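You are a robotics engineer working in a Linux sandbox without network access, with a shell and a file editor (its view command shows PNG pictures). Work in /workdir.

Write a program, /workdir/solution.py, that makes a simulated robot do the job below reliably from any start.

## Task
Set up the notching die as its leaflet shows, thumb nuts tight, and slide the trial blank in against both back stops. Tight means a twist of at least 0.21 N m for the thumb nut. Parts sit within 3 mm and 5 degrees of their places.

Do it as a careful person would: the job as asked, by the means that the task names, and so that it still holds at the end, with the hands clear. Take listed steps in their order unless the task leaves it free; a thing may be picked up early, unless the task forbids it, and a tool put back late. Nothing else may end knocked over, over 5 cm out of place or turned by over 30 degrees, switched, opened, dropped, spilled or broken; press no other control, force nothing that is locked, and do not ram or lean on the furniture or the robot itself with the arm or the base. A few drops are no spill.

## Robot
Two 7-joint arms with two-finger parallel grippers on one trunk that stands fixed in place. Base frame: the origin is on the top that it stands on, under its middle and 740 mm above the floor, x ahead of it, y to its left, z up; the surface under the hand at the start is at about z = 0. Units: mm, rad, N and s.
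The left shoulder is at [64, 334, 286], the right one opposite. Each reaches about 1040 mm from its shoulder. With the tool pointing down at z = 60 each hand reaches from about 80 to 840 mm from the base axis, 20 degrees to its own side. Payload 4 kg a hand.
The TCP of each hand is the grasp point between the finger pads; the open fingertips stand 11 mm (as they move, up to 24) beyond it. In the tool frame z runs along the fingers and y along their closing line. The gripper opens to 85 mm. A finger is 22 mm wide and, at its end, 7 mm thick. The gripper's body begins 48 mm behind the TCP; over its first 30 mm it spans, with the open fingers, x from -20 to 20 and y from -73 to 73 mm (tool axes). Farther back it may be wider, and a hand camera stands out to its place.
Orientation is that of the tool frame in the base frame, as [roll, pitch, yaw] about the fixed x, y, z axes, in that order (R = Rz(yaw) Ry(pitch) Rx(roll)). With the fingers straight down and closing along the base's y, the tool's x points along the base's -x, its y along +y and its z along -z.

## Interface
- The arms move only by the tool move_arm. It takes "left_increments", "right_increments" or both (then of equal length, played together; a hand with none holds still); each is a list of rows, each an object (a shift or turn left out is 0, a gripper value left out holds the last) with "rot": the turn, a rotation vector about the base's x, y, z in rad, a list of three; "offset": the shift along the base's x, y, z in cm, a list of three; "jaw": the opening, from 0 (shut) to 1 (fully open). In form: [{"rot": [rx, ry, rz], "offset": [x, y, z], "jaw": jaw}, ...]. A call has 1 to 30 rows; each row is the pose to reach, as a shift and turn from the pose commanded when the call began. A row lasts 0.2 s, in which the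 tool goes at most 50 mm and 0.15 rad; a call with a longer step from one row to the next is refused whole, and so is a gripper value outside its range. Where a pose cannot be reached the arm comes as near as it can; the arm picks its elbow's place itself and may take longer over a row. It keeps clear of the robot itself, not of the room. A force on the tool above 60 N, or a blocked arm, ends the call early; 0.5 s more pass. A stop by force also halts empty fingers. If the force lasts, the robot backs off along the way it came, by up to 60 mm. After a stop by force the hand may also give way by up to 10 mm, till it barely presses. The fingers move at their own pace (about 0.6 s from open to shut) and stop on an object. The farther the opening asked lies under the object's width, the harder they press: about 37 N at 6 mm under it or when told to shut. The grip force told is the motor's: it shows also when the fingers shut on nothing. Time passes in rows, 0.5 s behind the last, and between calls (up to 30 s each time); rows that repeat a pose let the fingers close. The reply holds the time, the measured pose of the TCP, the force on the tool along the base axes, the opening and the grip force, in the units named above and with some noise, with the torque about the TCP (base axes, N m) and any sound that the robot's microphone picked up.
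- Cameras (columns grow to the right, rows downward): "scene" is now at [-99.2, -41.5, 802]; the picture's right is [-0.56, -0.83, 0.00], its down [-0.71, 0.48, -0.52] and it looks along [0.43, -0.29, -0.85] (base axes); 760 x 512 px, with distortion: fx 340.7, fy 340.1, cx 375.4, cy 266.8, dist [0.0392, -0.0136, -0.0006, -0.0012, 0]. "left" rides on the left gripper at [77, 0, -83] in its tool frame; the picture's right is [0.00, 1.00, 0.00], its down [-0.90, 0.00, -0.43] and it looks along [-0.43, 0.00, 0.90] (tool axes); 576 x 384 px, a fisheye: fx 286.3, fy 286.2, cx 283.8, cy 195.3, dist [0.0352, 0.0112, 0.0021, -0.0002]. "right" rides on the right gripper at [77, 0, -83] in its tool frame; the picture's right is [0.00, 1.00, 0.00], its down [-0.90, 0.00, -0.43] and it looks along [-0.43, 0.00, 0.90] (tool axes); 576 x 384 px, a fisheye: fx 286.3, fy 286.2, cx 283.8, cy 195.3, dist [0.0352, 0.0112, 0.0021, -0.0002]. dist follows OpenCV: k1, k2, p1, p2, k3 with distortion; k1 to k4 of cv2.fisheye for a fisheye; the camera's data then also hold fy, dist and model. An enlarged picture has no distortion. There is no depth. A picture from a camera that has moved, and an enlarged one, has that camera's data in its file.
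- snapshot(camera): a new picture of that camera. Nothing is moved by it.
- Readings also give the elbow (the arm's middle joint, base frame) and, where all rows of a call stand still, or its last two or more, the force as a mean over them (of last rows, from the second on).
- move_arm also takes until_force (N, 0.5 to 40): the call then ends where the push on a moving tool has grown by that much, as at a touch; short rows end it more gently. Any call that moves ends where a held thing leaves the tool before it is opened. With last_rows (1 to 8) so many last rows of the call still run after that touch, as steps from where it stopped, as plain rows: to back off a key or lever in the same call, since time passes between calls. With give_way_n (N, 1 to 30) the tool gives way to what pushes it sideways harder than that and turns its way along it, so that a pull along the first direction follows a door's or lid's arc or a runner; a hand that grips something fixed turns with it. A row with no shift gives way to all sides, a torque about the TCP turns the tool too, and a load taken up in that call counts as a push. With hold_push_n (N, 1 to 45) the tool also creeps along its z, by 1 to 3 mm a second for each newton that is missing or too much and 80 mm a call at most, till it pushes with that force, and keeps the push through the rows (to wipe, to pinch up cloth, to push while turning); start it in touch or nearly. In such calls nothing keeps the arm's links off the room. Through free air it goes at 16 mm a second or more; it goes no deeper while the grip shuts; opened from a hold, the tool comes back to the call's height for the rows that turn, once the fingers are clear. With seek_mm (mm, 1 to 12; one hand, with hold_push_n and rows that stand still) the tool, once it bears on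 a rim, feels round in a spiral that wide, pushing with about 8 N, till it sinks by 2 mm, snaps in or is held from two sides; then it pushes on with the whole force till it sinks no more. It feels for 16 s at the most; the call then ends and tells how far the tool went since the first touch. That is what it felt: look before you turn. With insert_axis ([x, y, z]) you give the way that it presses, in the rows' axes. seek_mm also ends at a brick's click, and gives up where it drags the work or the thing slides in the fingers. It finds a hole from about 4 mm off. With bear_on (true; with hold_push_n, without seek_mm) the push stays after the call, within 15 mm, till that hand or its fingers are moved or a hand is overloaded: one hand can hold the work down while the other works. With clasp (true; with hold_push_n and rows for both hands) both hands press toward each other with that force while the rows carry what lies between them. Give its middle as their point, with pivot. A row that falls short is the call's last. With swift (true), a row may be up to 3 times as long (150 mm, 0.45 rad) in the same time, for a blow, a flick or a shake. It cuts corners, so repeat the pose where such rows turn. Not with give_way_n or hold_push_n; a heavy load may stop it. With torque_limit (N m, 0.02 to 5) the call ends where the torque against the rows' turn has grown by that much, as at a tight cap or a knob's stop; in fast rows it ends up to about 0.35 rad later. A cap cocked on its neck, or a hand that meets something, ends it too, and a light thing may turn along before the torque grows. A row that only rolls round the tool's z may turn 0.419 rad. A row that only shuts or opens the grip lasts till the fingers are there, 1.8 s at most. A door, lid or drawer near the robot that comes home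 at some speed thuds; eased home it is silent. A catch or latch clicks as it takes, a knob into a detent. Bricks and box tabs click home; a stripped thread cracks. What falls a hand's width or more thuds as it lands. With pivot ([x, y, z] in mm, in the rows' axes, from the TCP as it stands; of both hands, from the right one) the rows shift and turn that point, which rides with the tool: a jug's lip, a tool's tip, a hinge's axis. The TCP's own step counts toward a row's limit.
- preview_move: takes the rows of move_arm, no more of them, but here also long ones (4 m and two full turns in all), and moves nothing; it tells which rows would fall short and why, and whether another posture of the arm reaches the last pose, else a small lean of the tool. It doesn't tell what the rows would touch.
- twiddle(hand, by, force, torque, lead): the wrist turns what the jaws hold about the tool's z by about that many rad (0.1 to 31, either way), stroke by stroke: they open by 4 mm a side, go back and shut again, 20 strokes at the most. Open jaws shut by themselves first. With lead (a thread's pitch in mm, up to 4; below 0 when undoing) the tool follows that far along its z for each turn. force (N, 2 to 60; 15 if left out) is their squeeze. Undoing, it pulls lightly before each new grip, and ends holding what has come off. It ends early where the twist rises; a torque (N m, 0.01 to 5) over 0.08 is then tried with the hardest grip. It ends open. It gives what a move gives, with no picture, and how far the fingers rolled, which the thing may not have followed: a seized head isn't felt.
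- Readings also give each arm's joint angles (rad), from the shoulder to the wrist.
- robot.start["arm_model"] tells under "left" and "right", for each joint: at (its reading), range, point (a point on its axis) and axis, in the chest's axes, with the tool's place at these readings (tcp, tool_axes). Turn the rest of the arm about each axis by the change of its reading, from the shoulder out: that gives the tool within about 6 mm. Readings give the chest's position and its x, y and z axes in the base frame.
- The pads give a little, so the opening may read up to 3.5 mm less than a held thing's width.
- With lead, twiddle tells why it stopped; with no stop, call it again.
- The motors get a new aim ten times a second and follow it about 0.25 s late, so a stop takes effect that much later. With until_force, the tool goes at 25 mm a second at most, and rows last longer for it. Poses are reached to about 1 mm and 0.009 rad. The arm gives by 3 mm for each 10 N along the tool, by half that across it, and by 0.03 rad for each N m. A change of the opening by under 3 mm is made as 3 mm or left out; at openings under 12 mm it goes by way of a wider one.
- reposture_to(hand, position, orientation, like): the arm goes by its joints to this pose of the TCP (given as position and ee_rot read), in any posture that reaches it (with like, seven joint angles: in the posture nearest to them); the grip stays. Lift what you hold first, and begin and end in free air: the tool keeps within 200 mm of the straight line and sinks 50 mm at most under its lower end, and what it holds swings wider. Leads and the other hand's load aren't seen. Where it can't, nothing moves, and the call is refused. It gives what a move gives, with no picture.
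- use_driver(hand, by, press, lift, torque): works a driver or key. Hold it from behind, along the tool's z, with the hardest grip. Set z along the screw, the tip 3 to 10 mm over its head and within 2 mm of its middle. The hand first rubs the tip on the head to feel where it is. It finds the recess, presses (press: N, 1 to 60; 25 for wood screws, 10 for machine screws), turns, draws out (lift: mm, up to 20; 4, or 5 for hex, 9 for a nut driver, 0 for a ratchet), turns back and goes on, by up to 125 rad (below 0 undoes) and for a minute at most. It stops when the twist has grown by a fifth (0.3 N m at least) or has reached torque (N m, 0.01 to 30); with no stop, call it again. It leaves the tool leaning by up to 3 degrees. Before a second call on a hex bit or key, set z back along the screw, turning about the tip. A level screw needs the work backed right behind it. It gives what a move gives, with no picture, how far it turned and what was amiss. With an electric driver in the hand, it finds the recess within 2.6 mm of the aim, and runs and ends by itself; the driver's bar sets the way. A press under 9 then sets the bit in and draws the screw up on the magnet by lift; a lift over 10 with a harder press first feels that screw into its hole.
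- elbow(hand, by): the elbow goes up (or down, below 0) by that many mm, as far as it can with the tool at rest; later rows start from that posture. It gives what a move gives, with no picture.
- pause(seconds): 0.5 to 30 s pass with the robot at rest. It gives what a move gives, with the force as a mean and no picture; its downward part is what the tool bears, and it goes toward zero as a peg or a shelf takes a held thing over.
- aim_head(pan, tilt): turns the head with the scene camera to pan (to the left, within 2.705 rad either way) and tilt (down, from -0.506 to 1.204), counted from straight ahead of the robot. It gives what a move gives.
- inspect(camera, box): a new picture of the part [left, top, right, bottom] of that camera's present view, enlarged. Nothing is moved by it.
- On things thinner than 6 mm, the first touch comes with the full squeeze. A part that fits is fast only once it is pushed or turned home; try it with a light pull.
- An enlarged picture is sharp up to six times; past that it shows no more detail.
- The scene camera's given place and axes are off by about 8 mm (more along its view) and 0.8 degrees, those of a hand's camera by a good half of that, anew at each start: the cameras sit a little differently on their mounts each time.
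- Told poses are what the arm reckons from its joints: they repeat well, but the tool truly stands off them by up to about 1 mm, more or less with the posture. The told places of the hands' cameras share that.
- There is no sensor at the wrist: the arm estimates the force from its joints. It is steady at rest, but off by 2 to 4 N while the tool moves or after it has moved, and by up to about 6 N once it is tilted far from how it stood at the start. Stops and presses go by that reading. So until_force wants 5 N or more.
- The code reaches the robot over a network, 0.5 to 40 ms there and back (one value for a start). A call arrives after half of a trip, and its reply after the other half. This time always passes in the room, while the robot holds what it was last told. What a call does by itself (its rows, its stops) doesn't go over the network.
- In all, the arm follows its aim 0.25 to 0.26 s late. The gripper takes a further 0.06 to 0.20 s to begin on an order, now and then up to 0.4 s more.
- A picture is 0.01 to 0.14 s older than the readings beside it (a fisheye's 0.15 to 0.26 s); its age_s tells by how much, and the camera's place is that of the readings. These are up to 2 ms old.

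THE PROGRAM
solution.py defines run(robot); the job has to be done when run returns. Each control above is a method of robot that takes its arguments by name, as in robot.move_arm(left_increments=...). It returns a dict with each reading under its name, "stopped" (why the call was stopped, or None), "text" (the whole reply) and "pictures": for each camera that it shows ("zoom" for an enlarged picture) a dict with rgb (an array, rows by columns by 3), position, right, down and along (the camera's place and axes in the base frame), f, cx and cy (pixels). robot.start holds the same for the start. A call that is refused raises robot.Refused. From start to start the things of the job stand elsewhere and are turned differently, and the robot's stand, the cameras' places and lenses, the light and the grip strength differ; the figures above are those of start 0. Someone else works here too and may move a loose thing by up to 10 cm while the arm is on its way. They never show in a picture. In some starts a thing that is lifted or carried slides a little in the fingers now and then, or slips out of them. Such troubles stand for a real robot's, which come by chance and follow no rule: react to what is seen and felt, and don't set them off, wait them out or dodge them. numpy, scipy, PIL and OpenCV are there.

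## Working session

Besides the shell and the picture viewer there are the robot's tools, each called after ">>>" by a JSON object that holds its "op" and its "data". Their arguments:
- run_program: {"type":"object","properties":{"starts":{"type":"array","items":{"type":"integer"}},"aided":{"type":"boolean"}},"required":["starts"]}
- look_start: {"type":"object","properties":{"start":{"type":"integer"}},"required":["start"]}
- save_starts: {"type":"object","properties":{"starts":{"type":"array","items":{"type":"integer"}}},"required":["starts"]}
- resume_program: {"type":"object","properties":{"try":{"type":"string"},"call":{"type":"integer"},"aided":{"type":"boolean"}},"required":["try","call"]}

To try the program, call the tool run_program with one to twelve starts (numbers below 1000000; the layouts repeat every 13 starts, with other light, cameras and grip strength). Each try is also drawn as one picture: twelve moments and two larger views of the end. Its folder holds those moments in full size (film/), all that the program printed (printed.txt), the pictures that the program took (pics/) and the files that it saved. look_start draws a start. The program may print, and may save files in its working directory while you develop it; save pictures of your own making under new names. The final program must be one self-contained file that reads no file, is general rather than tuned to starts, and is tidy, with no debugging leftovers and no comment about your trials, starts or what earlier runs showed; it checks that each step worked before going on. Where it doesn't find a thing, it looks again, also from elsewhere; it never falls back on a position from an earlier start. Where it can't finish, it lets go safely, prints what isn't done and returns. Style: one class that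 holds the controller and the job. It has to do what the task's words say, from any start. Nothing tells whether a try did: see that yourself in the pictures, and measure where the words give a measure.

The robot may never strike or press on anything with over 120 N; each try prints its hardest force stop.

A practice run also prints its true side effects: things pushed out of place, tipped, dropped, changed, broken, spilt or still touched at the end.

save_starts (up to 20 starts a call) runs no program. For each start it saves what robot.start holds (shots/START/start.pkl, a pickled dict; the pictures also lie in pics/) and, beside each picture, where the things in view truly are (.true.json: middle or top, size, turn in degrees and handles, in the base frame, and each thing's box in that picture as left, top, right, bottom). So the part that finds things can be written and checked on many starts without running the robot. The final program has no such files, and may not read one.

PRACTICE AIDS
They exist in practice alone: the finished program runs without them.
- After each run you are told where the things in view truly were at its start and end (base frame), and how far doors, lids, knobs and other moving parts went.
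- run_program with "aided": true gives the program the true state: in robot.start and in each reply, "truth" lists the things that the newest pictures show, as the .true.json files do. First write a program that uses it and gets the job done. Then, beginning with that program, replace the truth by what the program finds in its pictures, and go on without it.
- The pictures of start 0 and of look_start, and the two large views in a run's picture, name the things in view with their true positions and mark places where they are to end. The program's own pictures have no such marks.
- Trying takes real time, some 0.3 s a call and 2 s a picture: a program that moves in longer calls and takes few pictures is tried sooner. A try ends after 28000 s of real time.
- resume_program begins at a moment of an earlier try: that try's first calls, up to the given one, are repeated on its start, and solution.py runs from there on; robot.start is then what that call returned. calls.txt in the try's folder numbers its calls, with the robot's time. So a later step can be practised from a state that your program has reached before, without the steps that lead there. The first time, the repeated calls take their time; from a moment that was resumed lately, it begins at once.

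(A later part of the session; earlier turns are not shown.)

View /workdir/dev/m.png

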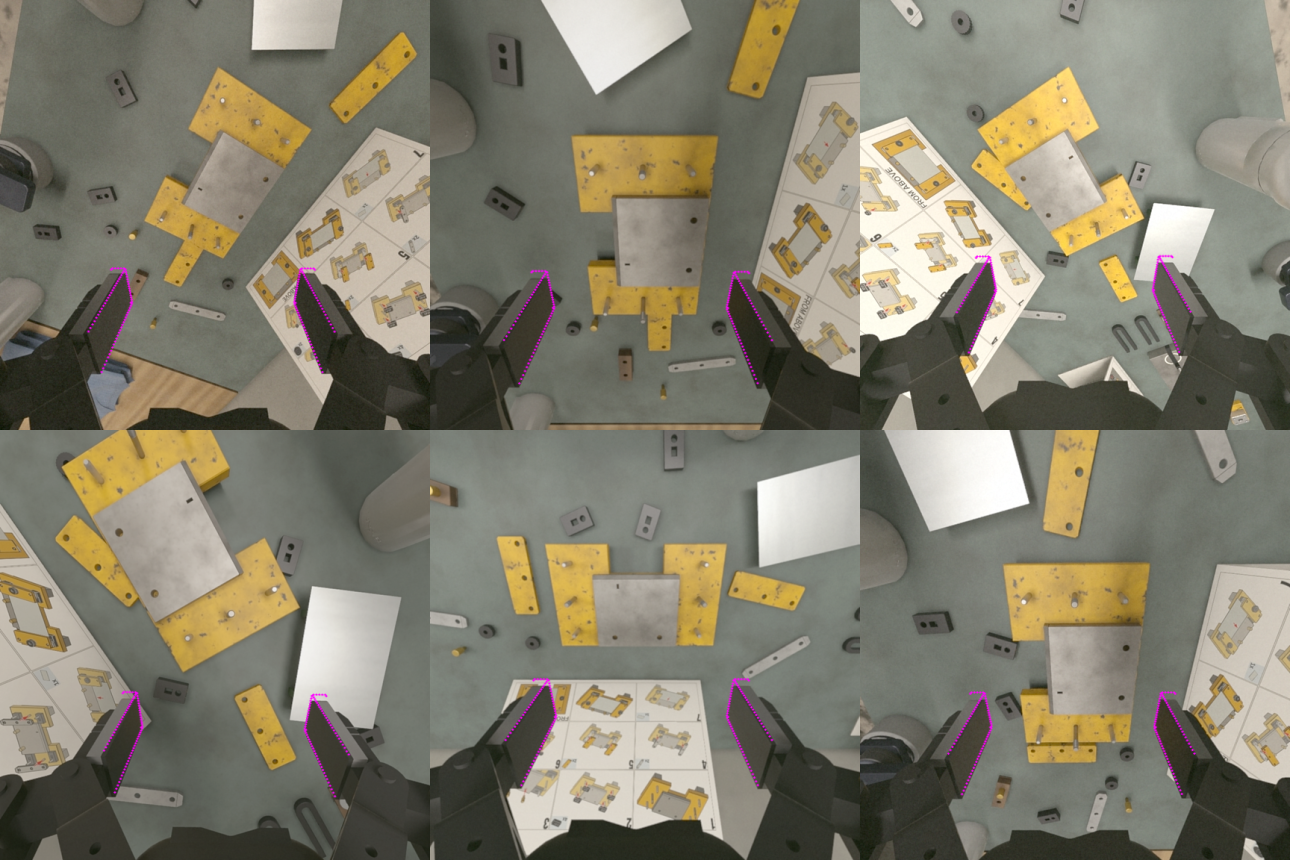

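```bash
cd /workdir && wc -l dev/p*.py && cat dev/t47.py && grep -n "def " dev/p3_cls.py dev/p4_blank.py
```

```text
   357 dev/p1_geo.py
   167 dev/p2_vis.py
   201 dev/p2b_det.py
   227 dev/p2c_job.py
   920 dev/p3_cls.py
   427 dev/p4_blank.py
  2299 total
from vw import *
import sol
def fingers():
    tip=fingertip(OPEN); bodies=[]; edges=[]
    for side in (1,-1):
        inner,outer=side*OPEN/2,side*(OPEN/2+7)
        bodies.append(prism(rectangle(-11,11,inner,outer),tip-37,tip))
        edges+=[loop(rectangle(-11,11,inner,outer),tip,1.5)]+[line((x,inner,tip-37),(x,inner,tip),1.5) for x in (11,-11)]
    return shape(bodies,edges)
SHAPES['fingers']=fingers()
ims=[]
for run in ('024_start184','024_start193','024_start181','024_start187','023_start175'):
    V=load(run); final={}
    for v in V:
        if v.e['camera'] in HANDS: final[v.e['camera']]=v.e['mount']
    for v in V[1:13]:
        h=v.e['camera']; v.screens=[]; v.eye=v.told@final[h]; tool=v.told@inverse(CAMERA)
        p,s=align([v],'fingers',tool,(3,3,2,0,0,0),frame=tool)
        if v.id in (1,2,3,10,11,12): print(run,v.id,h,(inverse(tool)@p)[:3,3].round(1),round(s,2),len(outline(v,'fingers',p,[])),end=' | ' if v.id not in(3,12) else '\n')
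        if v.id in (1,11) and len(ims)<6: ims.append(draw(bright(v),v,'fingers',p))
sheet(ims,3,430)
dev/p3_cls.py:16:def loose_thing(kind, pose, match, doubt):
dev/p3_cls.py:21:def tried(thing, tool):
dev/p3_cls.py:32:    def __init__(self, robot):
dev/p3_cls.py:62:    def command(self, control, **arguments):
dev/p3_cls.py:70:    def tool(self, hand):
dev/p3_cls.py:74:    def joints(self, hand):
dev/p3_cls.py:77:    def opening(self, hand):
dev/p3_cls.py:80:    def carries(self, hand):
dev/p3_cls.py:83:    def nearer_hand(self, pose=None):
dev/p3_cls.py:88:    def rows(self, hand, poses, opening=None):
dev/p3_cls.py:97:    def follow(self, hand, poses, step=48.0, rest=0, opening=None, **options):
dev/p3_cls.py:115:    def move(self, hand, *poses, **options):
dev/p3_cls.py:128:    def reposture(self, hand, joints):
dev/p3_cls.py:143:    def map_obstacles(self):
dev/p3_cls.py:155:    def bar_leaflets(self):
dev/p3_cls.py:165:    def in_bounds(self, pose):
dev/p3_cls.py:169:    def bodies(self, without=None):
dev/p3_cls.py:177:    def canopies(self, without):
dev/p3_cls.py:182:    def surroundings(self, hand, without=None, other=None):
dev/p3_cls.py:196:    def room(self, hand, joints, around, opening, load=None, floor=None):
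dev/p3_cls.py:227:    def nearest(self, hand, tool, joints):
dev/p3_cls.py:233:    def route(self, hand, start, goal, around, opening, load, effort=1500):
dev/p3_cls.py:235:        def room(joints):
dev/p3_cls.py:238:        def free(joints):
dev/p3_cls.py:258:    def access(self, hand, joints, around, opening, load):
dev/p3_cls.py:266:    def travel(self, hand, goal, opening=None):
dev/p3_cls.py:272:    def go(self, hand, goal, opening=None):
dev/p3_cls.py:292:    def shunned(self, hand, joints):
dev/p3_cls.py:296:    def parked(self, hand):
dev/p3_cls.py:301:    def park(self, hand):
dev/p3_cls.py:307:    def picture(self, camera, box):
dev/p3_cls.py:320:    def look(self, hand, point, half):
dev/p3_cls.py:331:    def look_from_afar(self, point, distance, half, earlier=(), hands=None):
dev/p3_cls.py:355:    def find_die(self):
dev/p3_cls.py:371:    def calibrate(self, hand, rough):
dev/p3_cls.py:394:        def misfit(values):
dev/p3_cls.py:411:    def take_in(self, view):
dev/p3_cls.py:440:    def knows(self, thing):
dev/p3_cls.py:443:    def forget(self, thing):
dev/p3_cls.py:447:    def lose(self, thing):
dev/p3_cls.py:452:    def dismiss(self, thing):
dev/p3_cls.py:457:    def note(self, kind, pose, match, distance):
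dev/p3_cls.py:479:    def survey(self, places, distance, kind=None, wanted=99):
dev/p3_cls.py:490:    def seek(self, kind, views):
dev/p3_cls.py:518:    def loose(self, kind):
dev/p3_cls.py:523:    def find(self, kind, wanted=1):
dev/p3_cls.py:537:    def search(self, kind, place, wanted):
dev/p3_cls.py:542:    def free_bench(self, thing):
dev/p3_cls.py:548:    def free_spots(self, thing):
dev/p3_cls.py:569:    def way(self, hand, stations, around):
dev/p3_cls.py:583:    def plan_put(self, hand, kind, grip, width, seats, around):
dev/p3_cls.py:602:    def ways_out(self, thing, tool):
dev/p3_cls.py:619:    def plan_pick(self, thing, seats):
dev/p3_cls.py:655:    def set_jaws(self, hand, opening):
dev/p3_cls.py:658:    def holding(self, load):
dev/p3_cls.py:662:    def pick(self, plan):
dev/p3_cls.py:706:    def set_aside(self, spots):
dev/p3_cls.py:718:    def slides(self, thing):
dev/p3_cls.py:726:        def reach(start, direction, lengths):
dev/p3_cls.py:739:    def plan_drag(self, thing):
dev/p3_cls.py:767:    def pinching_cost(self, kind, pose, around):
dev/p3_cls.py:780:    def drag(self, thing, plan):
dev/p3_cls.py:799:    def bring_out(self, thing):
dev/p3_cls.py:815:    def let_go(self, rise):
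dev/p3_cls.py:822:    def see_load(self, view):
dev/p3_cls.py:835:    def see_die(self, view, screens=()):
dev/p3_cls.py:841:    def line_up(self, seat, heights):
dev/p3_cls.py:855:    def put(self, seats):
dev/p3_cls.py:880:    def seated(self, thing, view, seat):
dev/p3_cls.py:892:    def tighten(self, nut):
dev/p4_blank.py:4:    def aloft(self, hand, tool):
dev/p4_blank.py:11:    def overhangs(self, pose):
dev/p4_blank.py:22:    def ledges(self, blank, pose):
dev/p4_blank.py:41:    def feed_way(self, hand, grip, around):
dev/p4_blank.py:54:    def plan_feed(self, hand, grip, around):
dev/p4_blank.py:61:    def plan_pinch(self, blank):
dev/p4_blank.py:78:    def track(self, blank):
dev/p4_blank.py:100:    def plan_haul(self, blank):
dev/p4_blank.py:117:    def see_blank(self):
dev/p4_blank.py:136:    def pinch(self, blank, ledge):
dev/p4_blank.py:161:    def measure_grip(self, view):
dev/p4_blank.py:180:    def see_held_blank(self, point):
dev/p4_blank.py:190:    def plan_handing(self, giver, taker):
dev/p4_blank.py:216:    def hand_over(self):
dev/p4_blank.py:242:    def feed(self, way):
dev/p4_blank.py:278:    def blank_in_die(self, view):
dev/p4_blank.py:286:    def push_blank(self, pose):
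dev/p4_blank.py:308:    def insert_blank(self):
dev/p4_blank.py:336:    def fit_one(self, kind, seats):
dev/p4_blank.py:358:    def recover(self):
dev/p4_blank.py:370:    def persist(self, step, *arguments):
dev/p4_blank.py:386:    def give_up(self):
dev/p4_blank.py:399:    def work(self):
dev/p4_blank.py:426:def run(robot):
```

```bash
cd /workdir && cat dev/p1_geo.py
```

```text
"""Sets up the notching die as its leaflet shows and slides the trial blank in.

Lengths are in mm, angles in rad, poses are 4 x 4 matrices in the base frame. The die's own
frame lies on the bench midway between the two studs, with x towards the back stops.
"""
import re
from contextlib import suppress
from functools import lru_cache
from itertools import product
from types import SimpleNamespace

import cv2
import numpy as np
from scipy import ndimage
from scipy.optimize import least_squares
from scipy.sparse import coo_matrix
from scipy.sparse.csgraph import dijkstra
from scipy.spatial import ConvexHull
from scipy.spatial.transform import Rotation

# ---------------------------------------------------------------------------- rigid motions

X, Y, Z = np.eye(3)


def turn(axis, angle=1.0):
    pose = np.eye(4)
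    pose[:3, :3] = cv2.Rodrigues(np.asarray(axis, float) * angle)[0]
    return pose


def shift(x=0.0, y=0.0, z=0.0):
    pose = np.eye(4)
    pose[:3, 3] = x, y, z
    return pose


def inverse(pose):
    return np.linalg.inv(pose)


def moved(pose, points):
    return np.asarray(points) @ pose[:3, :3].T + pose[:3, 3]


def nudge(vector):
    """The pose for a shift and a rotation vector, given as six numbers."""
    return shift(*vector[:3]) @ turn(vector[3:])


def difference(start, end):
    """Shift and rotation vector, in base axes, that lead from one pose to another."""
    spin = Rotation.from_matrix(end[:3, :3] @ start[:3, :3].T).as_rotvec()
    return np.r_[end[:3, 3] - start[:3, 3], spin]


def advanced(pose, vector):
    """The pose after a shift and a turn about its own origin, both in base axes."""
    result = turn(vector[3:]) @ pose
    result[:3, 3] = pose[:3, 3] + vector[:3]
    return result


def apart(one, other):
    """Distance and angle between two poses."""
    vector = difference(one, other)
    return np.linalg.norm(vector[:3]), np.linalg.norm(vector[3:])


def heading(vector):
    return np.arctan2(vector[1], vector[0])


def wrap(angle):
    return (angle + np.pi) % (2 * np.pi) - np.pi


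DOWN = turn(Y, np.pi)

# ---------------------------------------------------------------------------- shapes


def solid(corners):
    """A convex body: its corners and its bounding planes, whose normals point outwards."""
    corners = np.asarray(corners, float)
    planes = np.unique(ConvexHull(corners).equations.round(6), axis=0)
    middle = corners.mean(0)
    return SimpleNamespace(corners=corners, planes=planes, middle=middle,
                           reach=np.linalg.norm(corners - middle, axis=1).max())


def placed(bodies, pose):
    back = inverse(pose)
    return [SimpleNamespace(corners=moved(pose, body.corners), planes=body.planes @ back,
                            middle=moved(pose, body.middle), reach=body.reach) for body in bodies]


def rod(start, end, radius):
    across = np.linalg.svd([np.subtract(end, start)])[2][1:]
    return solid([point + spoke for point in (start, end) for spoke in circle(0, 0, radius, 10) @ across])


def prism(outline, low, high):
    return solid([(x, y, z) for x, y in outline for z in (low, high)])


def rectangle(x0, x1, y0, y1):
    return [(x0, y0), (x1, y0), (x1, y1), (x0, y1)]


def circle(x, y, radius, count=16):
    angles = np.arange(count) * 2 * np.pi / count
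    return np.c_[x + radius * np.cos(angles), y + radius * np.sin(angles)]


def bevelled(x, y, dx, dy):
    """A rectangle of half sizes x and y with its corners cut by dx and dy."""
    half = [(x - dx, -y), (x, dy - y), (x, y - dy), (x - dx, y)]
    return half + [(-a, -b) for a, b in half]


def line(start, end, step):
    """Points along an edge, each followed by the edge's direction."""
    start, end = np.asarray(start, float), np.asarray(end, float)
    length = np.linalg.norm(end - start)
    count = max(1, round(length / step))
    points = start + np.outer((np.arange(count) + 0.5) / count, end - start)
    return np.c_[points, np.tile((end - start) / length, (count, 1))]


def loop(outline, z, step=3.0):
    ring = [(x, y, z) for x, y in outline]
    return np.vstack([line(a, b, step) for a, b in zip(ring, ring[1:] + ring[:1])])


def rim(x, y, radius, z, count=16):
    spokes = circle(0, 0, 1, count)
    return np.c_[circle(x, y, radius, count), np.full(count, z),
                 -spokes[:, 1], spokes[:, 0], np.zeros(count)]


def shape(bodies, edges, barrels=()):
    """Bodies, sharp edges and upright cylinders (x, y, radius, low, high) of a thing."""
    corners = np.vstack([body.corners for body in bodies])
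    return SimpleNamespace(bodies=bodies, edges=np.vstack(edges), barrels=barrels,
                           middle=(corners.min(0) + corners.max(0)) / 2,
                           size=corners.max(0) - corners.min(0))


def slab(outline, height, holes, step=3.0):
    """A flat part with its origin in the middle of its underside."""
    edges = [loop(outline, height - 0.4, step), loop(outline, 0.3, 2 * step)]
    return shape([prism(outline, 0, height)], edges + holes)


SHOE_TOP, PLATE_TOP, PIN_TOP, STUD_TOP = 50.0, 64.0, 84.0, 98.0
PIN_X, PIN_Y, STOP_X, STOP_Y = 57.0, 106.5, 67.0, 40.0
SHANK = 12.5


def die_shape():
    bodies = [prism(rectangle(-40, 90, -45, 45), 30, SHOE_TOP - 1),
              prism(rectangle(-33.5, 84.5, -70, 70), SHOE_TOP, PLATE_TOP),
              prism(rectangle(-41, -33, -70, 70), SHOE_TOP, PLATE_TOP - 3)]
    edges = [loop(rectangle(-33.5, 84.5, -70, 70), PLATE_TOP - 0.2, 5),
             loop([(-85, 45), (-85, 143), (90, 143), (90, -143), (-85, -143), (-85, -45),
                   (-40, -45), (-40, 45)], SHOE_TOP - 2, 6)]
    barrels = []
    for side in (1, -1):
        bodies.append(prism(rectangle(-85, 90, 45 * side, 143 * side), 30, SHOE_TOP - 1))
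        edges.append(rim(STOP_X, STOP_Y * side, 4.65, PLATE_TOP))
        for x, radius, tip, top in ((-PIN_X, 4, 2.4, PIN_TOP), (PIN_X, 4, 2.4, PIN_TOP),
                                    (0, 3.7, 3, STUD_TOP)):
            bodies.append(solid([(*p, z) for r, z in ((radius, SHOE_TOP), (radius, top - 4), (tip, top))
                                 for p in circle(x, PIN_Y * side, r, 8)]))
            edges.append(rim(x, PIN_Y * side, tip, top, 12))
            barrels.append((x, PIN_Y * side, radius, SHOE_TOP + 4, PIN_TOP - 5))
    return shape(bodies, edges, barrels)


SHAPES = {
    "die": die_shape(),
    "insert": slab(bevelled(24, 15, 1, 1), 14, [rim(11.5, 0, 4.75, z, 20) for z in (0.2, 13.8)]
                   + [loop(rectangle(-9.3, 2.5, -4.4, 4.4), z, 1.5) for z in (0.2, 13.8)], 2),
    "gauge": slab(bevelled(74, 13, 9, 5), 8, [rim(-PIN_X, 0, 4.7, 7.8), rim(0, 0, 5.1, 7.8),
                                              rim(PIN_X, 0, 4.7, 7.8)]),
    "stripper": slab(bevelled(68, 23, 3, 3), 10, [rim(-PIN_X, 10, 4.6, 9.8, 24), rim(0, 10, 4.8, 9.8, 24),
                                                  rim(PIN_X, 10, 4.6, 9.8, 24)]),
    "nut": shape([prism(circle(0, 0, 9.7), 0, 5), prism(circle(0, 0, 13.6, 24), 5, 15)],
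                 [rim(0, 0, 13.6, 15, 48), rim(0, 0, 13.6, 5, 48), rim(0, 0, 9.4, 0.2, 32),
                  rim(0, 0, 4.35, 15, 24), rim(0, 0, 4.35, 0, 24)],
                 [(0, 0, 13.9, 6, 14), (0, 0, 9.7, 1, 4)]),
    "stop": shape([prism(circle(0, 0, 4), 0, SHANK), prism(circle(0, 0, 7), SHANK, 29)],
                  [rim(0, 0, 6.7, 28.6, 32), rim(0, 0, 6.7, SHANK + 0.3, 24), rim(0, 0, 3.6, 0.3, 16)],
                  [(0, 0, 4, 1.5, SHANK - 0.5), (0, 0, 7, SHANK + 1.5, 27.5)]),
    "blank": shape([prism(rectangle(-60, 60, -92.5, 92.5), 0, 1)],
                   [loop(rectangle(-60, 60, -92.5, 92.5), 0.7, 4)]),
    "stand": shape([prism(rectangle(-40, 40, -70, 70), 0, 40)],
                   [loop(rectangle(-40, 40, -70, 70), 40, 4)]),
}

# ---------------------------------------------------------------------------- the robot

HANDS = ("left", "right")
UPPER_ARM, FOREARM, WRIST = 420.8, 314.4, 309.5
SIGNS = {"left": np.array([-1, 1, 1, 1, 1, 1, 1]), "right": np.array([1, 1, -1, 1, -1, 1, -1])}
LIMITS = np.array([3.054, 2.199, 3.054, 2.53, 3.054, 2.042, 3.054])
SWEEP = np.array([30, 30, 20, 25, 12, 15, 6])
CAMERA = shift(77, 0, -83) @ turn(Y, -0.4447) @ turn(Z, np.pi / 2)
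OPEN = 85.0
TRUNK = [((0, 0, 0), (0, 0, 20), 58), ((35, 0, 125), (-60, 0, 110), 40),
         ((0, 0, 60), (-125, 0, 760), 30), ((-150, 0, 800), (-150, 0, 860), 110)]


def forward(shoulder, joints):
    """Elbow, wrist and tool pose of an arm."""
    q = joints
    upper = shift(*shoulder) @ turn(Z, q[0]) @ turn(Y, q[1]) @ turn(Z, q[2]) @ shift(z=UPPER_ARM)
    fore = upper @ turn(Y, q[3]) @ shift(z=FOREARM)
    tool = fore @ turn(Z, q[4]) @ turn(Y, q[5]) @ turn(Z, q[6] + np.pi) @ shift(z=WRIST)
    return upper[:3, 3], fore[:3, 3], tool


def links(shoulder, joints):
    """Column, upper arm, forearm and wrist of an arm, each as its two ends and its radius."""
    elbow, wrist, tool = forward(shoulder, joints)
    return [(shoulder * (1, 1, 0), shoulder, 48), (shoulder, elbow, 50), (elbow, wrist, 44),
            (wrist, moved(tool, (0, 0, -140)), 44)]


def ball_joint(pose):
    """The two sets of angles about z, y and z that make up a rotation."""
    lean = np.arccos(np.clip(pose[2, 2], -1, 1))
    if lean < 1e-4:
        return [np.array([heading(pose[:3, 0]), 0, 0])]
    first, last = heading(pose[:3, 2]), np.arctan2(pose[2, 1], -pose[2, 0])
    return [np.array([first, lean, last]), wrap(np.array([first + np.pi, -lean, last + np.pi]))]


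def postures(shoulder, tool, swivels=np.linspace(-0.9, 0.9, 7)):
    """Sets of joint angles that reach a tool pose with the elbow swung that far from the top."""
    reach = tool[:3, 3] - WRIST * tool[:3, 2] - shoulder
    span = np.linalg.norm(reach)
    if not 200 < span < UPPER_ARM + FOREARM - 8:
        return []
    bend = np.arccos((span ** 2 - UPPER_ARM ** 2 - FOREARM ** 2) / (2 * UPPER_ARM * FOREARM))
    lead = np.arctan2(FOREARM * np.sin(bend), UPPER_ARM + FOREARM * np.cos(bend))
    aimed, flange = turn(Z, heading(reach)) @ turn(Y, np.arccos(reach[2] / span)), tool @ turn(Z, np.pi)
    found = []
    for swivel in swivels:
        upper = aimed @ turn(Z, swivel) @ turn(Y, -lead)
        wrists = ball_joint((upper @ turn(Y, bend)).T @ flange)
        found += [np.r_[arm, bend, wrist] for arm in ball_joint(upper) for wrist in wrists]
    return sorted((q for q in found if allowed(q, 0.07)), key=strain)


def allowed(joints, margin):
    """Whether the joints are within their ranges, and the arm is neither bent over backwards nor inside out."""
    return (abs(joints) < LIMITS - margin).all() and joints[1] > -0.9 and abs(joints[2]) < 1.7 and joints[3] > 0


def strain(joints):
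    """How awkward a posture is: rolled links, and joints near their ends."""
    return 0.5 * (abs(joints[2]) + abs(joints[4])) + 3 * np.maximum(0, abs(joints) - LIMITS + 0.3).sum()


def between(start, end):
    """Postures on the straight way between two, about a finger's width apart."""
    return np.linspace(start, end, int(np.linalg.norm((end - start) * SWEEP)) + 3)[1:-1]


def shortest(nodes, free):
    """The shortest chain of postures from the first to the second that passes only free ones, or None."""
    lengths = np.linalg.norm((np.array(nodes)[:, None] - nodes) * (1.5, 2, 1, 1.5, 1, 1, 1), axis=2) + 0.2
    passable = set()
    while True:
        previous, chain = dijkstra(lengths, indices=1, return_predecessors=True)[1], [0]
        if previous[0] < 0:
            return None
        while chain[-1] != 1:
            chain.append(previous[chain[-1]])
        for edge in set(zip(chain, chain[1:])) - passable:
            steps = between(nodes[edge[0]], nodes[edge[1]])
            if not all(map(free, steps[np.argsort(np.arange(len(steps)) * 0.618 % 1)])):
                lengths[edge] = lengths[edge[::-1]] = 0
                break
            passable.add(edge)
        else:
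            return [nodes[k] for k in chain]


def explored(start, goal, hints, free, effort):
    """A free chain of postures, found by growing a tree from each end till the two meet, or None."""
    def grow(tree, target):
        chain = tree[np.linalg.norm((np.array([chain[-1] for chain in tree]) - target) * SWEEP, axis=1).argmin()]
        steps = [*between(chain[-1], target), target]
        count = next((k for k, joints in enumerate(steps) if not free(joints)), len(steps))
        if count:
            tree.append(chain + [steps[count - 1]])
        return tree[-1] if count else chain

    trees, random = [[[start]], [[goal]]], np.random.default_rng(0)
    for _ in range(effort):
        this, that = sorted(trees, key=lambda tree: len(tree) * random.uniform(0.3, 1))
        near = this[random.integers(len(this))][-1] if random.random() < 0.7 else random.choice(hints)
        one = grow(this, near + random.normal(0, 0.6 * random.random(), 7))
        other = grow(that, one[-1])
        if other[-1] is one[-1]:
            nodes = (one + other[-2::-1])[::1 if one[0] is start else -1]
            return shortest([start, goal] + nodes[1:-1], free) or nodes
    return None


def fingertip(opening):
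    """How far the fingertips stand beyond the TCP."""
    return np.sqrt(57.5 ** 2 - (opening / 2 - 5.7) ** 2) - 33


@lru_cache(maxsize=None)
def gripper(opening):
    """The gripper in the tool frame: its bodies, points on their faces, and both pads."""
    def bar(start, end, thickness, width):
        along = np.subtract(end, start)
        frame = shift(0, *start) @ turn(X, -np.arctan2(*along))
        return frame, (-width, width), (-thickness, thickness), (-4, np.linalg.norm(along) + 4), 8

    pad, tip = opening / 2, fingertip(opening)
    swing = 0.699 - np.arcsin((pad - 5.7) / 57.5)
    knuckle = np.array([30.6 + 31.7 * np.cos(swing - 0.12), -83.5 + 31.7 * np.sin(swing - 0.12)])
    inner, outer = np.array([pad + 7.5, tip - 44]), np.array([pad + 24.5, tip - 51])
    boxes = []
    for side in (1, -1):
        mirror = np.array([side, 1])
        boxes += [(np.eye(4), (-11, 11), (side * pad, side * (pad + 7)), (tip - 38, tip), 5.5),
                  (np.eye(4), (-9, 9), (side * (pad + 7), side * (pad + 13)), (tip - 44, tip - 6), 6),
                  bar(inner * mirror, outer * mirror, 7, 13.5),
                  bar(outer * mirror, knuckle * mirror, 7, 14),
                  bar(inner * mirror, np.array([13.2, -77.5]) * mirror, 6, 19.5)]
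    boxes += [(np.eye(4), (-20, 20), (-24, 24), (-70, -48), 12),
              (np.eye(4), (-22, 22), (-44, 44), (-100, -68), 15),
              (np.eye(4), (-56, -30), (-19, 19), (-124, -88), 13),
              (np.eye(4), (64, 99), (-14, 14), (-118, -80), 12),
              (np.eye(4), (38, 80), (-46, 46), (-182, -140), 15)]
    bodies, points = [], []
    for frame, *spans, step in boxes:
        ticks = [np.linspace(a, b, int(np.ceil(abs(b - a) / step)) + 1) for a, b in spans]
        grid = np.array(list(product(*ticks)))
        on_face = np.any([np.isin(grid[:, k], spans[k]) for k in range(3)], axis=0)
        points.append(moved(frame, grid[on_face]))
        bodies.append(solid(moved(frame, list(product(*spans)))))
    return SimpleNamespace(bodies=bodies[:-2], points=np.vstack(points))


def segment_distance(points, start, end):
    start, along = np.asarray(start, float), np.subtract(end, start)
    share = np.clip((points - start) @ along / (along @ along), 0, 1)
    return np.linalg.norm(points - start - np.outer(share, along), axis=1)
```

```bash
cd /workdir && cat dev/p2_vis.py dev/p2b_det.py
```

```text
# ---------------------------------------------------------------------------- pictures

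CELL = 2.0
GRID = np.dstack(np.meshgrid(np.arange(-150, 900, CELL), np.arange(-1250, 1250, CELL), indexing="ij"))


def cells(points):
    """Index of the cells of the bench map under some points."""
    index = np.rint((np.asarray(points)[..., :2] - GRID[0, 0]) / CELL).astype(int)
    return tuple(np.clip(index, 0, np.array(GRID.shape[:2]) - 1).T)


def distance_to(mask):
    return CELL * cv2.distanceTransform((~mask).astype(np.uint8), cv2.DIST_L2, 5).clip(0, 999)


def broad(mask, width):
    """The parts of a mask on the bench map that are at least that wide."""
    return cv2.morphologyEx(mask.astype(np.uint8), cv2.MORPH_OPEN, np.ones((int(width / CELL) | 1,) * 2)) > 0


def largest(mask):
    """The largest part of a mask that hangs together."""
    labels = ndimage.label(mask)[0]
    return mask & (labels == np.bincount(labels[mask], minlength=1).argmax())


def footprint(bodies, grow):
    """The cells of the bench map under some bodies or within grow mm of them."""
    mask = np.zeros(GRID.shape[:2], np.uint8)
    for body in bodies:
        cv2.fillConvexPoly(mask, cv2.convexHull(np.transpose(cells(body.corners)[::-1]).astype(np.int32)), 1)
    return distance_to(mask > 0) <= grow


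def spreading(costs, start):
    """The least cost of going from one cell of a grid to each other, and the number of the cell before each."""
    index, links = np.arange(costs.size).reshape(costs.shape), []
    for step in ((0, 1), (1, 0), (1, 1), (-1, 1)):
        here, there = (np.roll(index, times * np.array(step), (0, 1))[1:-1, 1:-1].ravel() for times in (0, 1))
        links.append((np.hypot(*step) * (costs.flat[here] + costs.flat[there]) / 2, here, there))
    weights, here, there = map(np.concatenate, zip(*links))
    graph = coo_matrix((weights, (here, there)), (costs.size,) * 2)
    total, previous = dijkstra(graph, directed=False, indices=index[start], return_predecessors=True)
    return total.reshape(costs.shape), previous


def make_view(picture, mount):
    """An undistorted picture with its camera's pose, corrected by the measured mounting error."""
    axes = np.transpose([picture["right"], picture["down"], picture["along"]])
    told = shift(*picture["position"]) @ turn(Rotation.from_matrix(axes).as_rotvec())
    image = np.log(cv2.GaussianBlur(picture["rgb"].astype(np.float32), (0, 0), 0.8) + 8)
    grain = np.median(np.linalg.norm(image[::3, 1::3] - image[::3, :-1:3], axis=2))
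    return SimpleNamespace(told=told, eye=told @ mount, f=picture["f"], image=image, grain=grain,
                           centre=np.array([picture["cx"], picture["cy"]]), screens=[])


def project(view, points):
    local = moved(inverse(view.eye), points)
    return view.centre + view.f * local[..., :2] / np.maximum(local[..., 2:], 1)


def sample(image, pixels):
    return cv2.remap(image, pixels.astype(np.float32), None, cv2.INTER_LINEAR, borderMode=cv2.BORDER_REPLICATE)


def hidden(points, eye, bodies, grow):
    """Which points the bodies, grown by a margin, hide from an eye."""
    result = np.zeros(len(points), bool)
    for body in bodies:
        here = points @ body.planes[:, :3].T + body.planes[:, 3] - grow
        there = body.planes[:, :3] @ eye + body.planes[:, 3] - grow
        crossing = here / np.where(abs(here - there) < 1e-9, 1e-9, here - there)
        enter = np.where(here > 0, np.where(there < 0, crossing, 2), 0).max(1)
        leave = np.where((here <= 0) & (there > 0), crossing, 1).min(1)
        result |= enter < leave
    return result


def outline(view, kind, pose, screens):
    """The points, with their directions, on those edges of a thing that a picture can show."""
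    form, eye = SHAPES[kind], moved(inverse(pose), view.eye[:3, 3])
    edges = [form.edges]
    for x, y, radius, low, high in form.barrels:
        towards = eye[:2] - (x, y)
        spread = np.arccos(radius / max(np.linalg.norm(towards), radius))
        for angle in (heading(towards) + spread, heading(towards) - spread):
            side = x + radius * np.cos(angle), y + radius * np.sin(angle)
            edges.append(line((*side, low), (*side, high), 1.5))
    edges = np.vstack(edges)
    edges = edges[~hidden(edges[:, :3], eye, form.bodies, -0.8)]
    points = moved(pose, edges[:, :3])
    pixels = project(view, points)
    inside = ((pixels > 4) & (pixels < np.array(view.image.shape[1::-1]) - 5)).all(1)
    return edges[inside & ~hidden(points, view.eye[:3, 3], view.screens + screens, 1.5)]


def cross_sections(view, edges, poses, reach):
    """How clear an edge the picture shows across each edge point, every half pixel within reach.

    Also gives how far each point goes across its edge from the first pose to each of the others.
    """
    pixels = project(view, moved(poses[0], edges[:, :3]))
    along = project(view, moved(poses[0], edges[:, :3] + 0.1 * edges[:, 3:])) - pixels
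    along /= np.linalg.norm(along, axis=1, keepdims=True) + 1e-9
    across = along[:, ::-1] * (-1, 1)
    slopes = [((project(view, moved(pose, edges[:, :3])) - pixels) * across).sum(1) for pose in poses[1:]]
    track = pixels[:, None] + np.arange(-reach - 1, reach + 1.1, 0.5)[:, None] * across[:, None]
    strips = [sample(view.image, track + step * along[:, None]) for step in (-2, 0, 2)]
    strip = sum(strips) / 3
    rise = np.linalg.norm(strip[:, 4:] - strip[:, :-4], axis=2)
    askew = np.linalg.norm(strips[2] - strips[0], axis=2)[:, 2:-2] / 2
    rise = np.maximum(rise - 0.5 * askew, 0)
    return rise / (rise + 0.04 + 3 * view.grain), np.transpose(slopes)


def align(views, kind, pose, spread, screens=(), frame=None):
    """Fits a thing's edges to pictures; returns its pose and the share of its edges that match.

    spread tells how far the first pose may be off, along and about the axes of frame, which by
    default are the base axes in the thing's middle. The search narrows round by round.
    """
    frame = shift(*moved(pose, SHAPES[kind].middle)) if frame is None else frame
    basis = np.diag(spread)[np.flatnonzero(spread)]
    random = np.random.default_rng(0)

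    def posed(amounts):
        return frame @ nudge(amounts @ basis) @ inverse(frame) @ pose

    def measure(amounts, scale):
        poses = [posed(amounts + step) for step in np.eye(len(basis) + 1, len(basis), -1) / 100]
        seen = [(view, outline(view, kind, poses[0], list(screens))) for view in views]
        seen = [(view, edges) for view, edges in seen if len(edges) >= 12]
        if not seen:
            return None, None
        pixels_per_mm = max(view.f / apart(view.eye, frame)[0] for view, _ in seen)
        far = np.linalg.norm(np.multiply(spread, np.repeat([1, SHAPES[kind].size.max() / 2], 3)))
        reach = int(min(2 * scale * far * pixels_per_mm, 120)) + 3
        strength, slopes = zip(*(cross_sections(view, edges, poses, reach) for view, edges in seen))
        return np.vstack(strength), 200 * np.vstack(slopes)

    amounts, share = np.zeros(len(basis)), 0.0
    for scale in (1, 0.45, 0.2, 0.08, 0, 0, 0):
        strength, slopes = measure(amounts, scale)
        if strength is None:
            return pose, 0.0
        rows, middle = np.arange(len(strength)), strength.shape[1] // 2
        if scale:
            width = 1 + 2 * int(0.12 * scale * np.median(np.linalg.norm(slopes, axis=1)))
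            strength = ndimage.uniform_filter1d(ndimage.maximum_filter1d(strength, width), width)
            steps = scale * random.normal(size=(3000, len(basis)))
            steps[0] = 0
            columns = np.clip(np.rint(middle + steps @ slopes.T).astype(int), 0, 2 * middle)
            score = strength[rows, columns].mean(1) - 0.004 * ((amounts + steps) ** 2).sum(1)
            amounts = amounts + steps[score.argmax()]
            continue
        peak = 1 + (strength * np.exp(-np.linspace(-1, 1, 2 * middle + 1) ** 2 / 2))[:, 1:-1].argmax(1)
        before, best, after = (strength[rows, peak + k] for k in (-1, 0, 1))
        bow = np.minimum(before - 2 * best + after, -1e-6)
        misses = peak - middle + np.clip((before - after) / (2 * bow), -1, 1)
        weights = np.where(best > 0.3, best, 0) / (1 + (misses / 2) ** 2)
        normal = slopes.T * weights @ slopes + 20 * np.eye(len(basis))
        amounts = amounts + np.linalg.solve(normal, slopes.T @ (weights * misses) - 20 * amounts)
        share = np.mean((best > 0.35) & (abs(misses) < 3))
    return posed(amounts), share


def silhouette(view, bodies, grow):
    """The pixels that some bodies cover, and those within grow pixels of them."""
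    mask = np.zeros(view.image.shape[:2], np.uint8)
    for body in bodies:
        depth = moved(inverse(view.eye), body.corners)[:, 2] - 10
        front, back = body.corners[depth > 0], body.corners[depth <= 0]
        if len(front):
            share = depth[depth > 0, None] / (depth[depth > 0, None] - depth[depth <= 0])
            cuts = front[:, None] + share[..., None] * (back - front[:, None])
            pixels = project(view, np.vstack([front, cuts.reshape(-1, 3)])).clip(-3e4, 3e4)
            cv2.fillConvexPoly(mask, cv2.convexHull(pixels.round().astype(np.int32)), 1)
    return cv2.dilate(mask, np.ones((2 * grow + 1,) * 2)) > 0


def overhead(view, layer, height):
    """A layer of a picture, laid on the bench map as if all it shows were at one height."""
    local = inverse(view.eye)[:3] @ [[0, CELL, GRID[0, 0, 0]], [CELL, 0, GRID[0, 0, 1]], [0, 0, height], [0, 0, 1]]
    lens = np.array([[view.f, 0, view.centre[0]], [0, view.f, view.centre[1]], [0, 0, 1]])
    plan = cv2.warpPerspective(layer.astype(np.float32), lens @ local, GRID.shape[1::-1],
                               flags=cv2.INTER_LINEAR | cv2.WARP_INVERSE_MAP)
    rows, columns = np.ogrid[:plan.shape[0], :plan.shape[1]]
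    return plan * (local[2, 0] * columns + local[2, 1] * rows + local[2, 2] > 0)


def colours(view, shown):
    """Which pixels show the green mat, and which something yellow, pale or dark."""
    red, green, blue = cv2.split(cv2.GaussianBlur(view.image, (0, 0), 1.0))
    greenness, warmth, light = green - (red + blue) / 2, red - blue, (red + green + blue) / 3
    cool = shown & (warmth < np.percentile(warmth[shown], 15) + 0.25)
    lit = cool & (light > np.median(light[cool]) - 0.5)
    level = np.percentile(greenness[lit], 70)
    likely = lit & (abs(greenness - level) < 0.03)

    def above_mat(layer):
        weight, total = (cv2.blur(np.float32(likely * value), (121, 121)) for value in (1, layer))
        return layer - (total + 0.02 * np.median(layer[likely])) / (weight + 0.02)

    greenness, warmth, light = map(above_mat, (greenness, warmth, light))
    grey = ((greenness < -0.025) | (light > 0.35) | (light < -0.65)) & (warmth < 0.22)
    return {"mat": ~grey & (warmth < 0.1), "yellow": (warmth > 0.45) & (greenness > 0),
            "pale": grey & (light > -0.1), "dark": grey & (light < 0.2)}


def looks(colour, filled, least, height, turns, outlines, near, far):
    """How a thing shows from above.

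    Its colour fills a share of its outlines, which lie at a height, and is absent from a band
    between near and far round them. A sighting has to match by at least a given amount.
    """
    return SimpleNamespace(colour=colour, filled=filled, least=least, height=height, turns=turns,
                           outlines=outlines, near=near, far=far)


def grounded(kind, spin):
    """The pose in which a part that is turned so rests on the bench, with its main body over the origin."""
    bodies = placed(SHAPES[kind].bodies, spin)
    return shift(*-bodies[-1].middle[:2], -min(body.corners[:, 2].min() for body in bodies)) @ spin


HALF_TURN = range(0, 180, 6)
YAWS = np.arange(12) * np.pi / 6
ROUND = ("nut", "stop")
HOLDER_FLOOR, HOLDER_TOP, STAND_TOP = 5.0, 18.0, SHAPES["stand"].size[2]
TUMBLED = {kind: [grounded(kind, turn(Y, angle)) for angle in (np.pi / 2, np.pi)] for kind in ROUND}
TUMBLED["insert"] = [grounded("insert", turn(X, np.pi / 2))]
LOOKS = {
    "die": looks("yellow", 1, 0.7, SHOE_TOP, range(-60, 61, 6),
                 [rectangle(-83, 88, 74 * side, 141 * side) for side in (1, -1)], 8, 30),
    "blank": looks("pale", 0.98, 0.86, 1, HALF_TURN, [rectangle(-58, 58, -90, 90)], 6, 20),
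    "stripper": looks("yellow", 0.9, 0.7, 7, HALF_TURN, [rectangle(-66, 66, -21, 21)], 7, 16),
    "gauge": looks("pale", 0.7, 0.68, 8, HALF_TURN, [rectangle(-70, 70, -11, 11)], 5, 14),
    "insert": looks("dark", 0.7, 0.62, 14, range(0, 180, 10), [rectangle(-22, 22, -13, 13)], 5, 14),
    "nut": looks("dark", 0.7, 0.62, 15, [0], [circle(0, 0, 12)], 5, 14),
    "stop": looks("yellow", 0.62, 0.62, 20, [0], [circle(0, 0, 4.5)], 16, 22),
}


@lru_cache(maxsize=None)
def stencil(kind, degrees):
    """Weights that count a colour for a thing within its outline and against it just outside."""
    outlines, near, far = LOOKS[kind].outlines, LOOKS[kind].near, LOOKS[kind].far
    size = int(np.linalg.norm(np.vstack(outlines), axis=1).max() + far) // int(CELL) + 2
    inside = np.zeros((2 * size + 1,) * 2, np.uint8)
    for corners in outlines:
        spots = np.array(corners) @ turn(Z, np.radians(degrees))[:2, :2].T / CELL + size
        cv2.fillConvexPoly(inside, np.rint(spots[:, ::-1] * 16).astype(np.int32), 1, shift=4)
    around = (distance_to(inside > 0) > near) & (distance_to(inside > 0) <= far)
    return ((inside / inside.sum() - around / around.sum()) / 2).astype(np.float32)


def patches(view, kind, layers, shown, least, raised=0):
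    """Rough poses of patches that have a thing's colour and outline, the likeliest first."""
    turns = LOOKS[kind].turns
    plan = overhead(view, np.where(layers[LOOKS[kind].colour], 1, -1) * shown, LOOKS[kind].height + raised)
    if not (plan > 0).any():
        return []
    left, top, width, depth = cv2.boundingRect((plan > 0).astype(np.uint8))
    part = np.s_[max(top - 60, 0):top + depth + 60, max(left - 60, 0):left + width + 60]
    scores = np.array([cv2.filter2D(plan[part], -1, stencil(kind, degrees), borderType=cv2.BORDER_CONSTANT)
                       for degrees in turns])
    best, found = scores.max(0), []
    while best.max() > least and len(found) < 8:
        cell = np.unravel_index(best.argmax(), best.shape)
        yaw = np.radians(turns[scores[:, cell[0], cell[1]].argmax()])
        found.append(shift(*GRID[part][cell]) @ turn(Z, yaw))
        best[np.linalg.norm(GRID[part] - GRID[part][cell], axis=2) < max(20, SHAPES[kind].size.max() / 2)] = 0
    return found


def guesses(kind, rough, fallen):
    """The ways in which a thing may rest where a patch of its colour was seen."""
    if kind == "blank":
        return [rough @ turn(Z, np.pi * (rough[0, 0] < 0))]
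    ends = (0, np.pi) if kind in ("insert", "stripper") else (0,)
    poses = [rough @ turn(Z, yaw) for yaw in ends] + [rough @ shift(z=HOLDER_FLOOR)] * (kind == "stop")
    for rest in TUMBLED.get(kind, [])[:None if fallen else kind == "stop"]:
        yaws = YAWS[::2] if kind in ROUND and lying(rest) else ends
        poses += [rough @ turn(Z, yaw) @ rest for yaw in yaws]
    return poses


def lying(pose):
    return abs(pose[2, 2]) < 0.7


def slack(kind, pose):
    """How far the turn of a thing may be from a guess at it."""
    return 0.3 * lying(pose) if kind in ROUND else 4 / SHAPES[kind].size.max()


def relief(bodies):
    """The height of some bodies over each cell of the bench map."""
    return np.max([footprint([body], 0) * body.corners[:, 2].max() for body in bodies], axis=0)


def draped(kind, pose, heights):
    """A resting pose, lifted and tipped so that the thing lies on a relief."""
    middle = centre(kind, pose)[:2]
    edge = moved(pose, SHAPES[kind].edges[:, :3])[:, :2] - middle
    spots = np.vstack([share * edge for share in (1, 0.75, 0.5, 0.25)])
    hull = solid(np.r_[np.c_[spots, heights[cells(middle + spots)]], np.c_[spots, np.full(len(spots), -1)]])
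    *normal, offset = max(hull.planes[hull.planes[:, 2] > 0.1], key=lambda plane: plane[3] / plane[2])
    tip = np.cross(Z, normal) / np.sinc(np.arccos(min(1, normal[2])) / np.pi)
    return shift(*middle, -offset / normal[2]) @ turn(tip) @ shift(*-middle) @ pose


def centre(kind, pose):
    return moved(pose, SHAPES[kind].middle)


def overlap(kind, pose, other_kind, other_pose):
    """Whether two sightings claim the same place on the bench."""
    def within(kind, pose, point):
        local = moved(inverse(pose), point) - SHAPES[kind].middle
        return (abs(local) < SHAPES[kind].size / 2 + (5, 5, 15)).all()

    return (within(kind, pose, centre(other_kind, other_pose))
            or within(other_kind, other_pose, centre(kind, pose)))


def likeness(view, kind, pose, layers, shown):
    """Shares of a thing's colour within its outline and just outside it, and of mat around it."""
    covered = silhouette(view, placed(SHAPES[kind].bodies, pose), 0)
    millimetre = view.f / apart(view.eye, pose)[0]
    outside = distance_to(covered) / (CELL * millimetre)
    colour = layers[LOOKS[kind].colour]
    zones = ((colour, covered), (colour, (outside > 2.5) & (outside < 6)), (layers["mat"], abs(outside - 14) < 4))
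    return [(layer & zone & shown).sum() / max((zone & shown).sum(), 0.4 * zone.sum(), 1) for layer, zone in zones]


def hollow(view, point):
    """Whether a bright yellow ring with a dull middle shows near a point, as on a brass nut."""
    across = np.dstack(np.meshgrid(*2 * [np.arange(-18, 19)]))
    patch = np.exp(sample(view.image, project(view, point + across @ view.eye[:3, :2].T)))
    warmth = patch[..., 0] - patch[..., 2]
    levels = np.linspace(np.median(warmth), warmth.max(), 11)[1:-1]
    pits = sum(ndimage.binary_fill_holes(warmth > level) & (warmth <= level) for level in levels)
    return pits[6:-6, 6:-6].sum() > 20


def sightings(view, layers, shown, screens, fallen):
    """The loose parts that a picture shows: kind, pose and how well each matches, up to 1."""
    found = []
    for kind, raised in [(kind, 0) for kind in STEPS] + [("blank", STAND_TOP)] + [("blank", 0)] * ("blank" in fallen):
        for rough in patches(view, kind, layers, shown, 0.55, raised):
            poses = guesses(kind, shift(z=raised) @ rough, kind in fallen)
            if likeness(view, kind, poses[0], layers, shown)[2] < 0.4:
                continue
            fits = [align([view], kind, pose, (3, 3, 0, 0, 0, slack(kind, pose)), screens) for pose in poses]
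            pose, share = max(fits, key=lambda fit: fit[1])
            within, beside, _ = likeness(view, kind, pose, layers, shown)
            match = share * min(1, within / LOOKS[kind].filled) * (1 - 1.5 * beside)
            if match > LOOKS[kind].least:
                found.append((kind, pose, match))
    kept = []
    for kind, pose, match in sorted(found, key=lambda sighting: -sighting[2]):
        if not any(overlap(kind, pose, *other[:2]) for other in kept):
            kept.append((kind, pose, match))
    return kept
```

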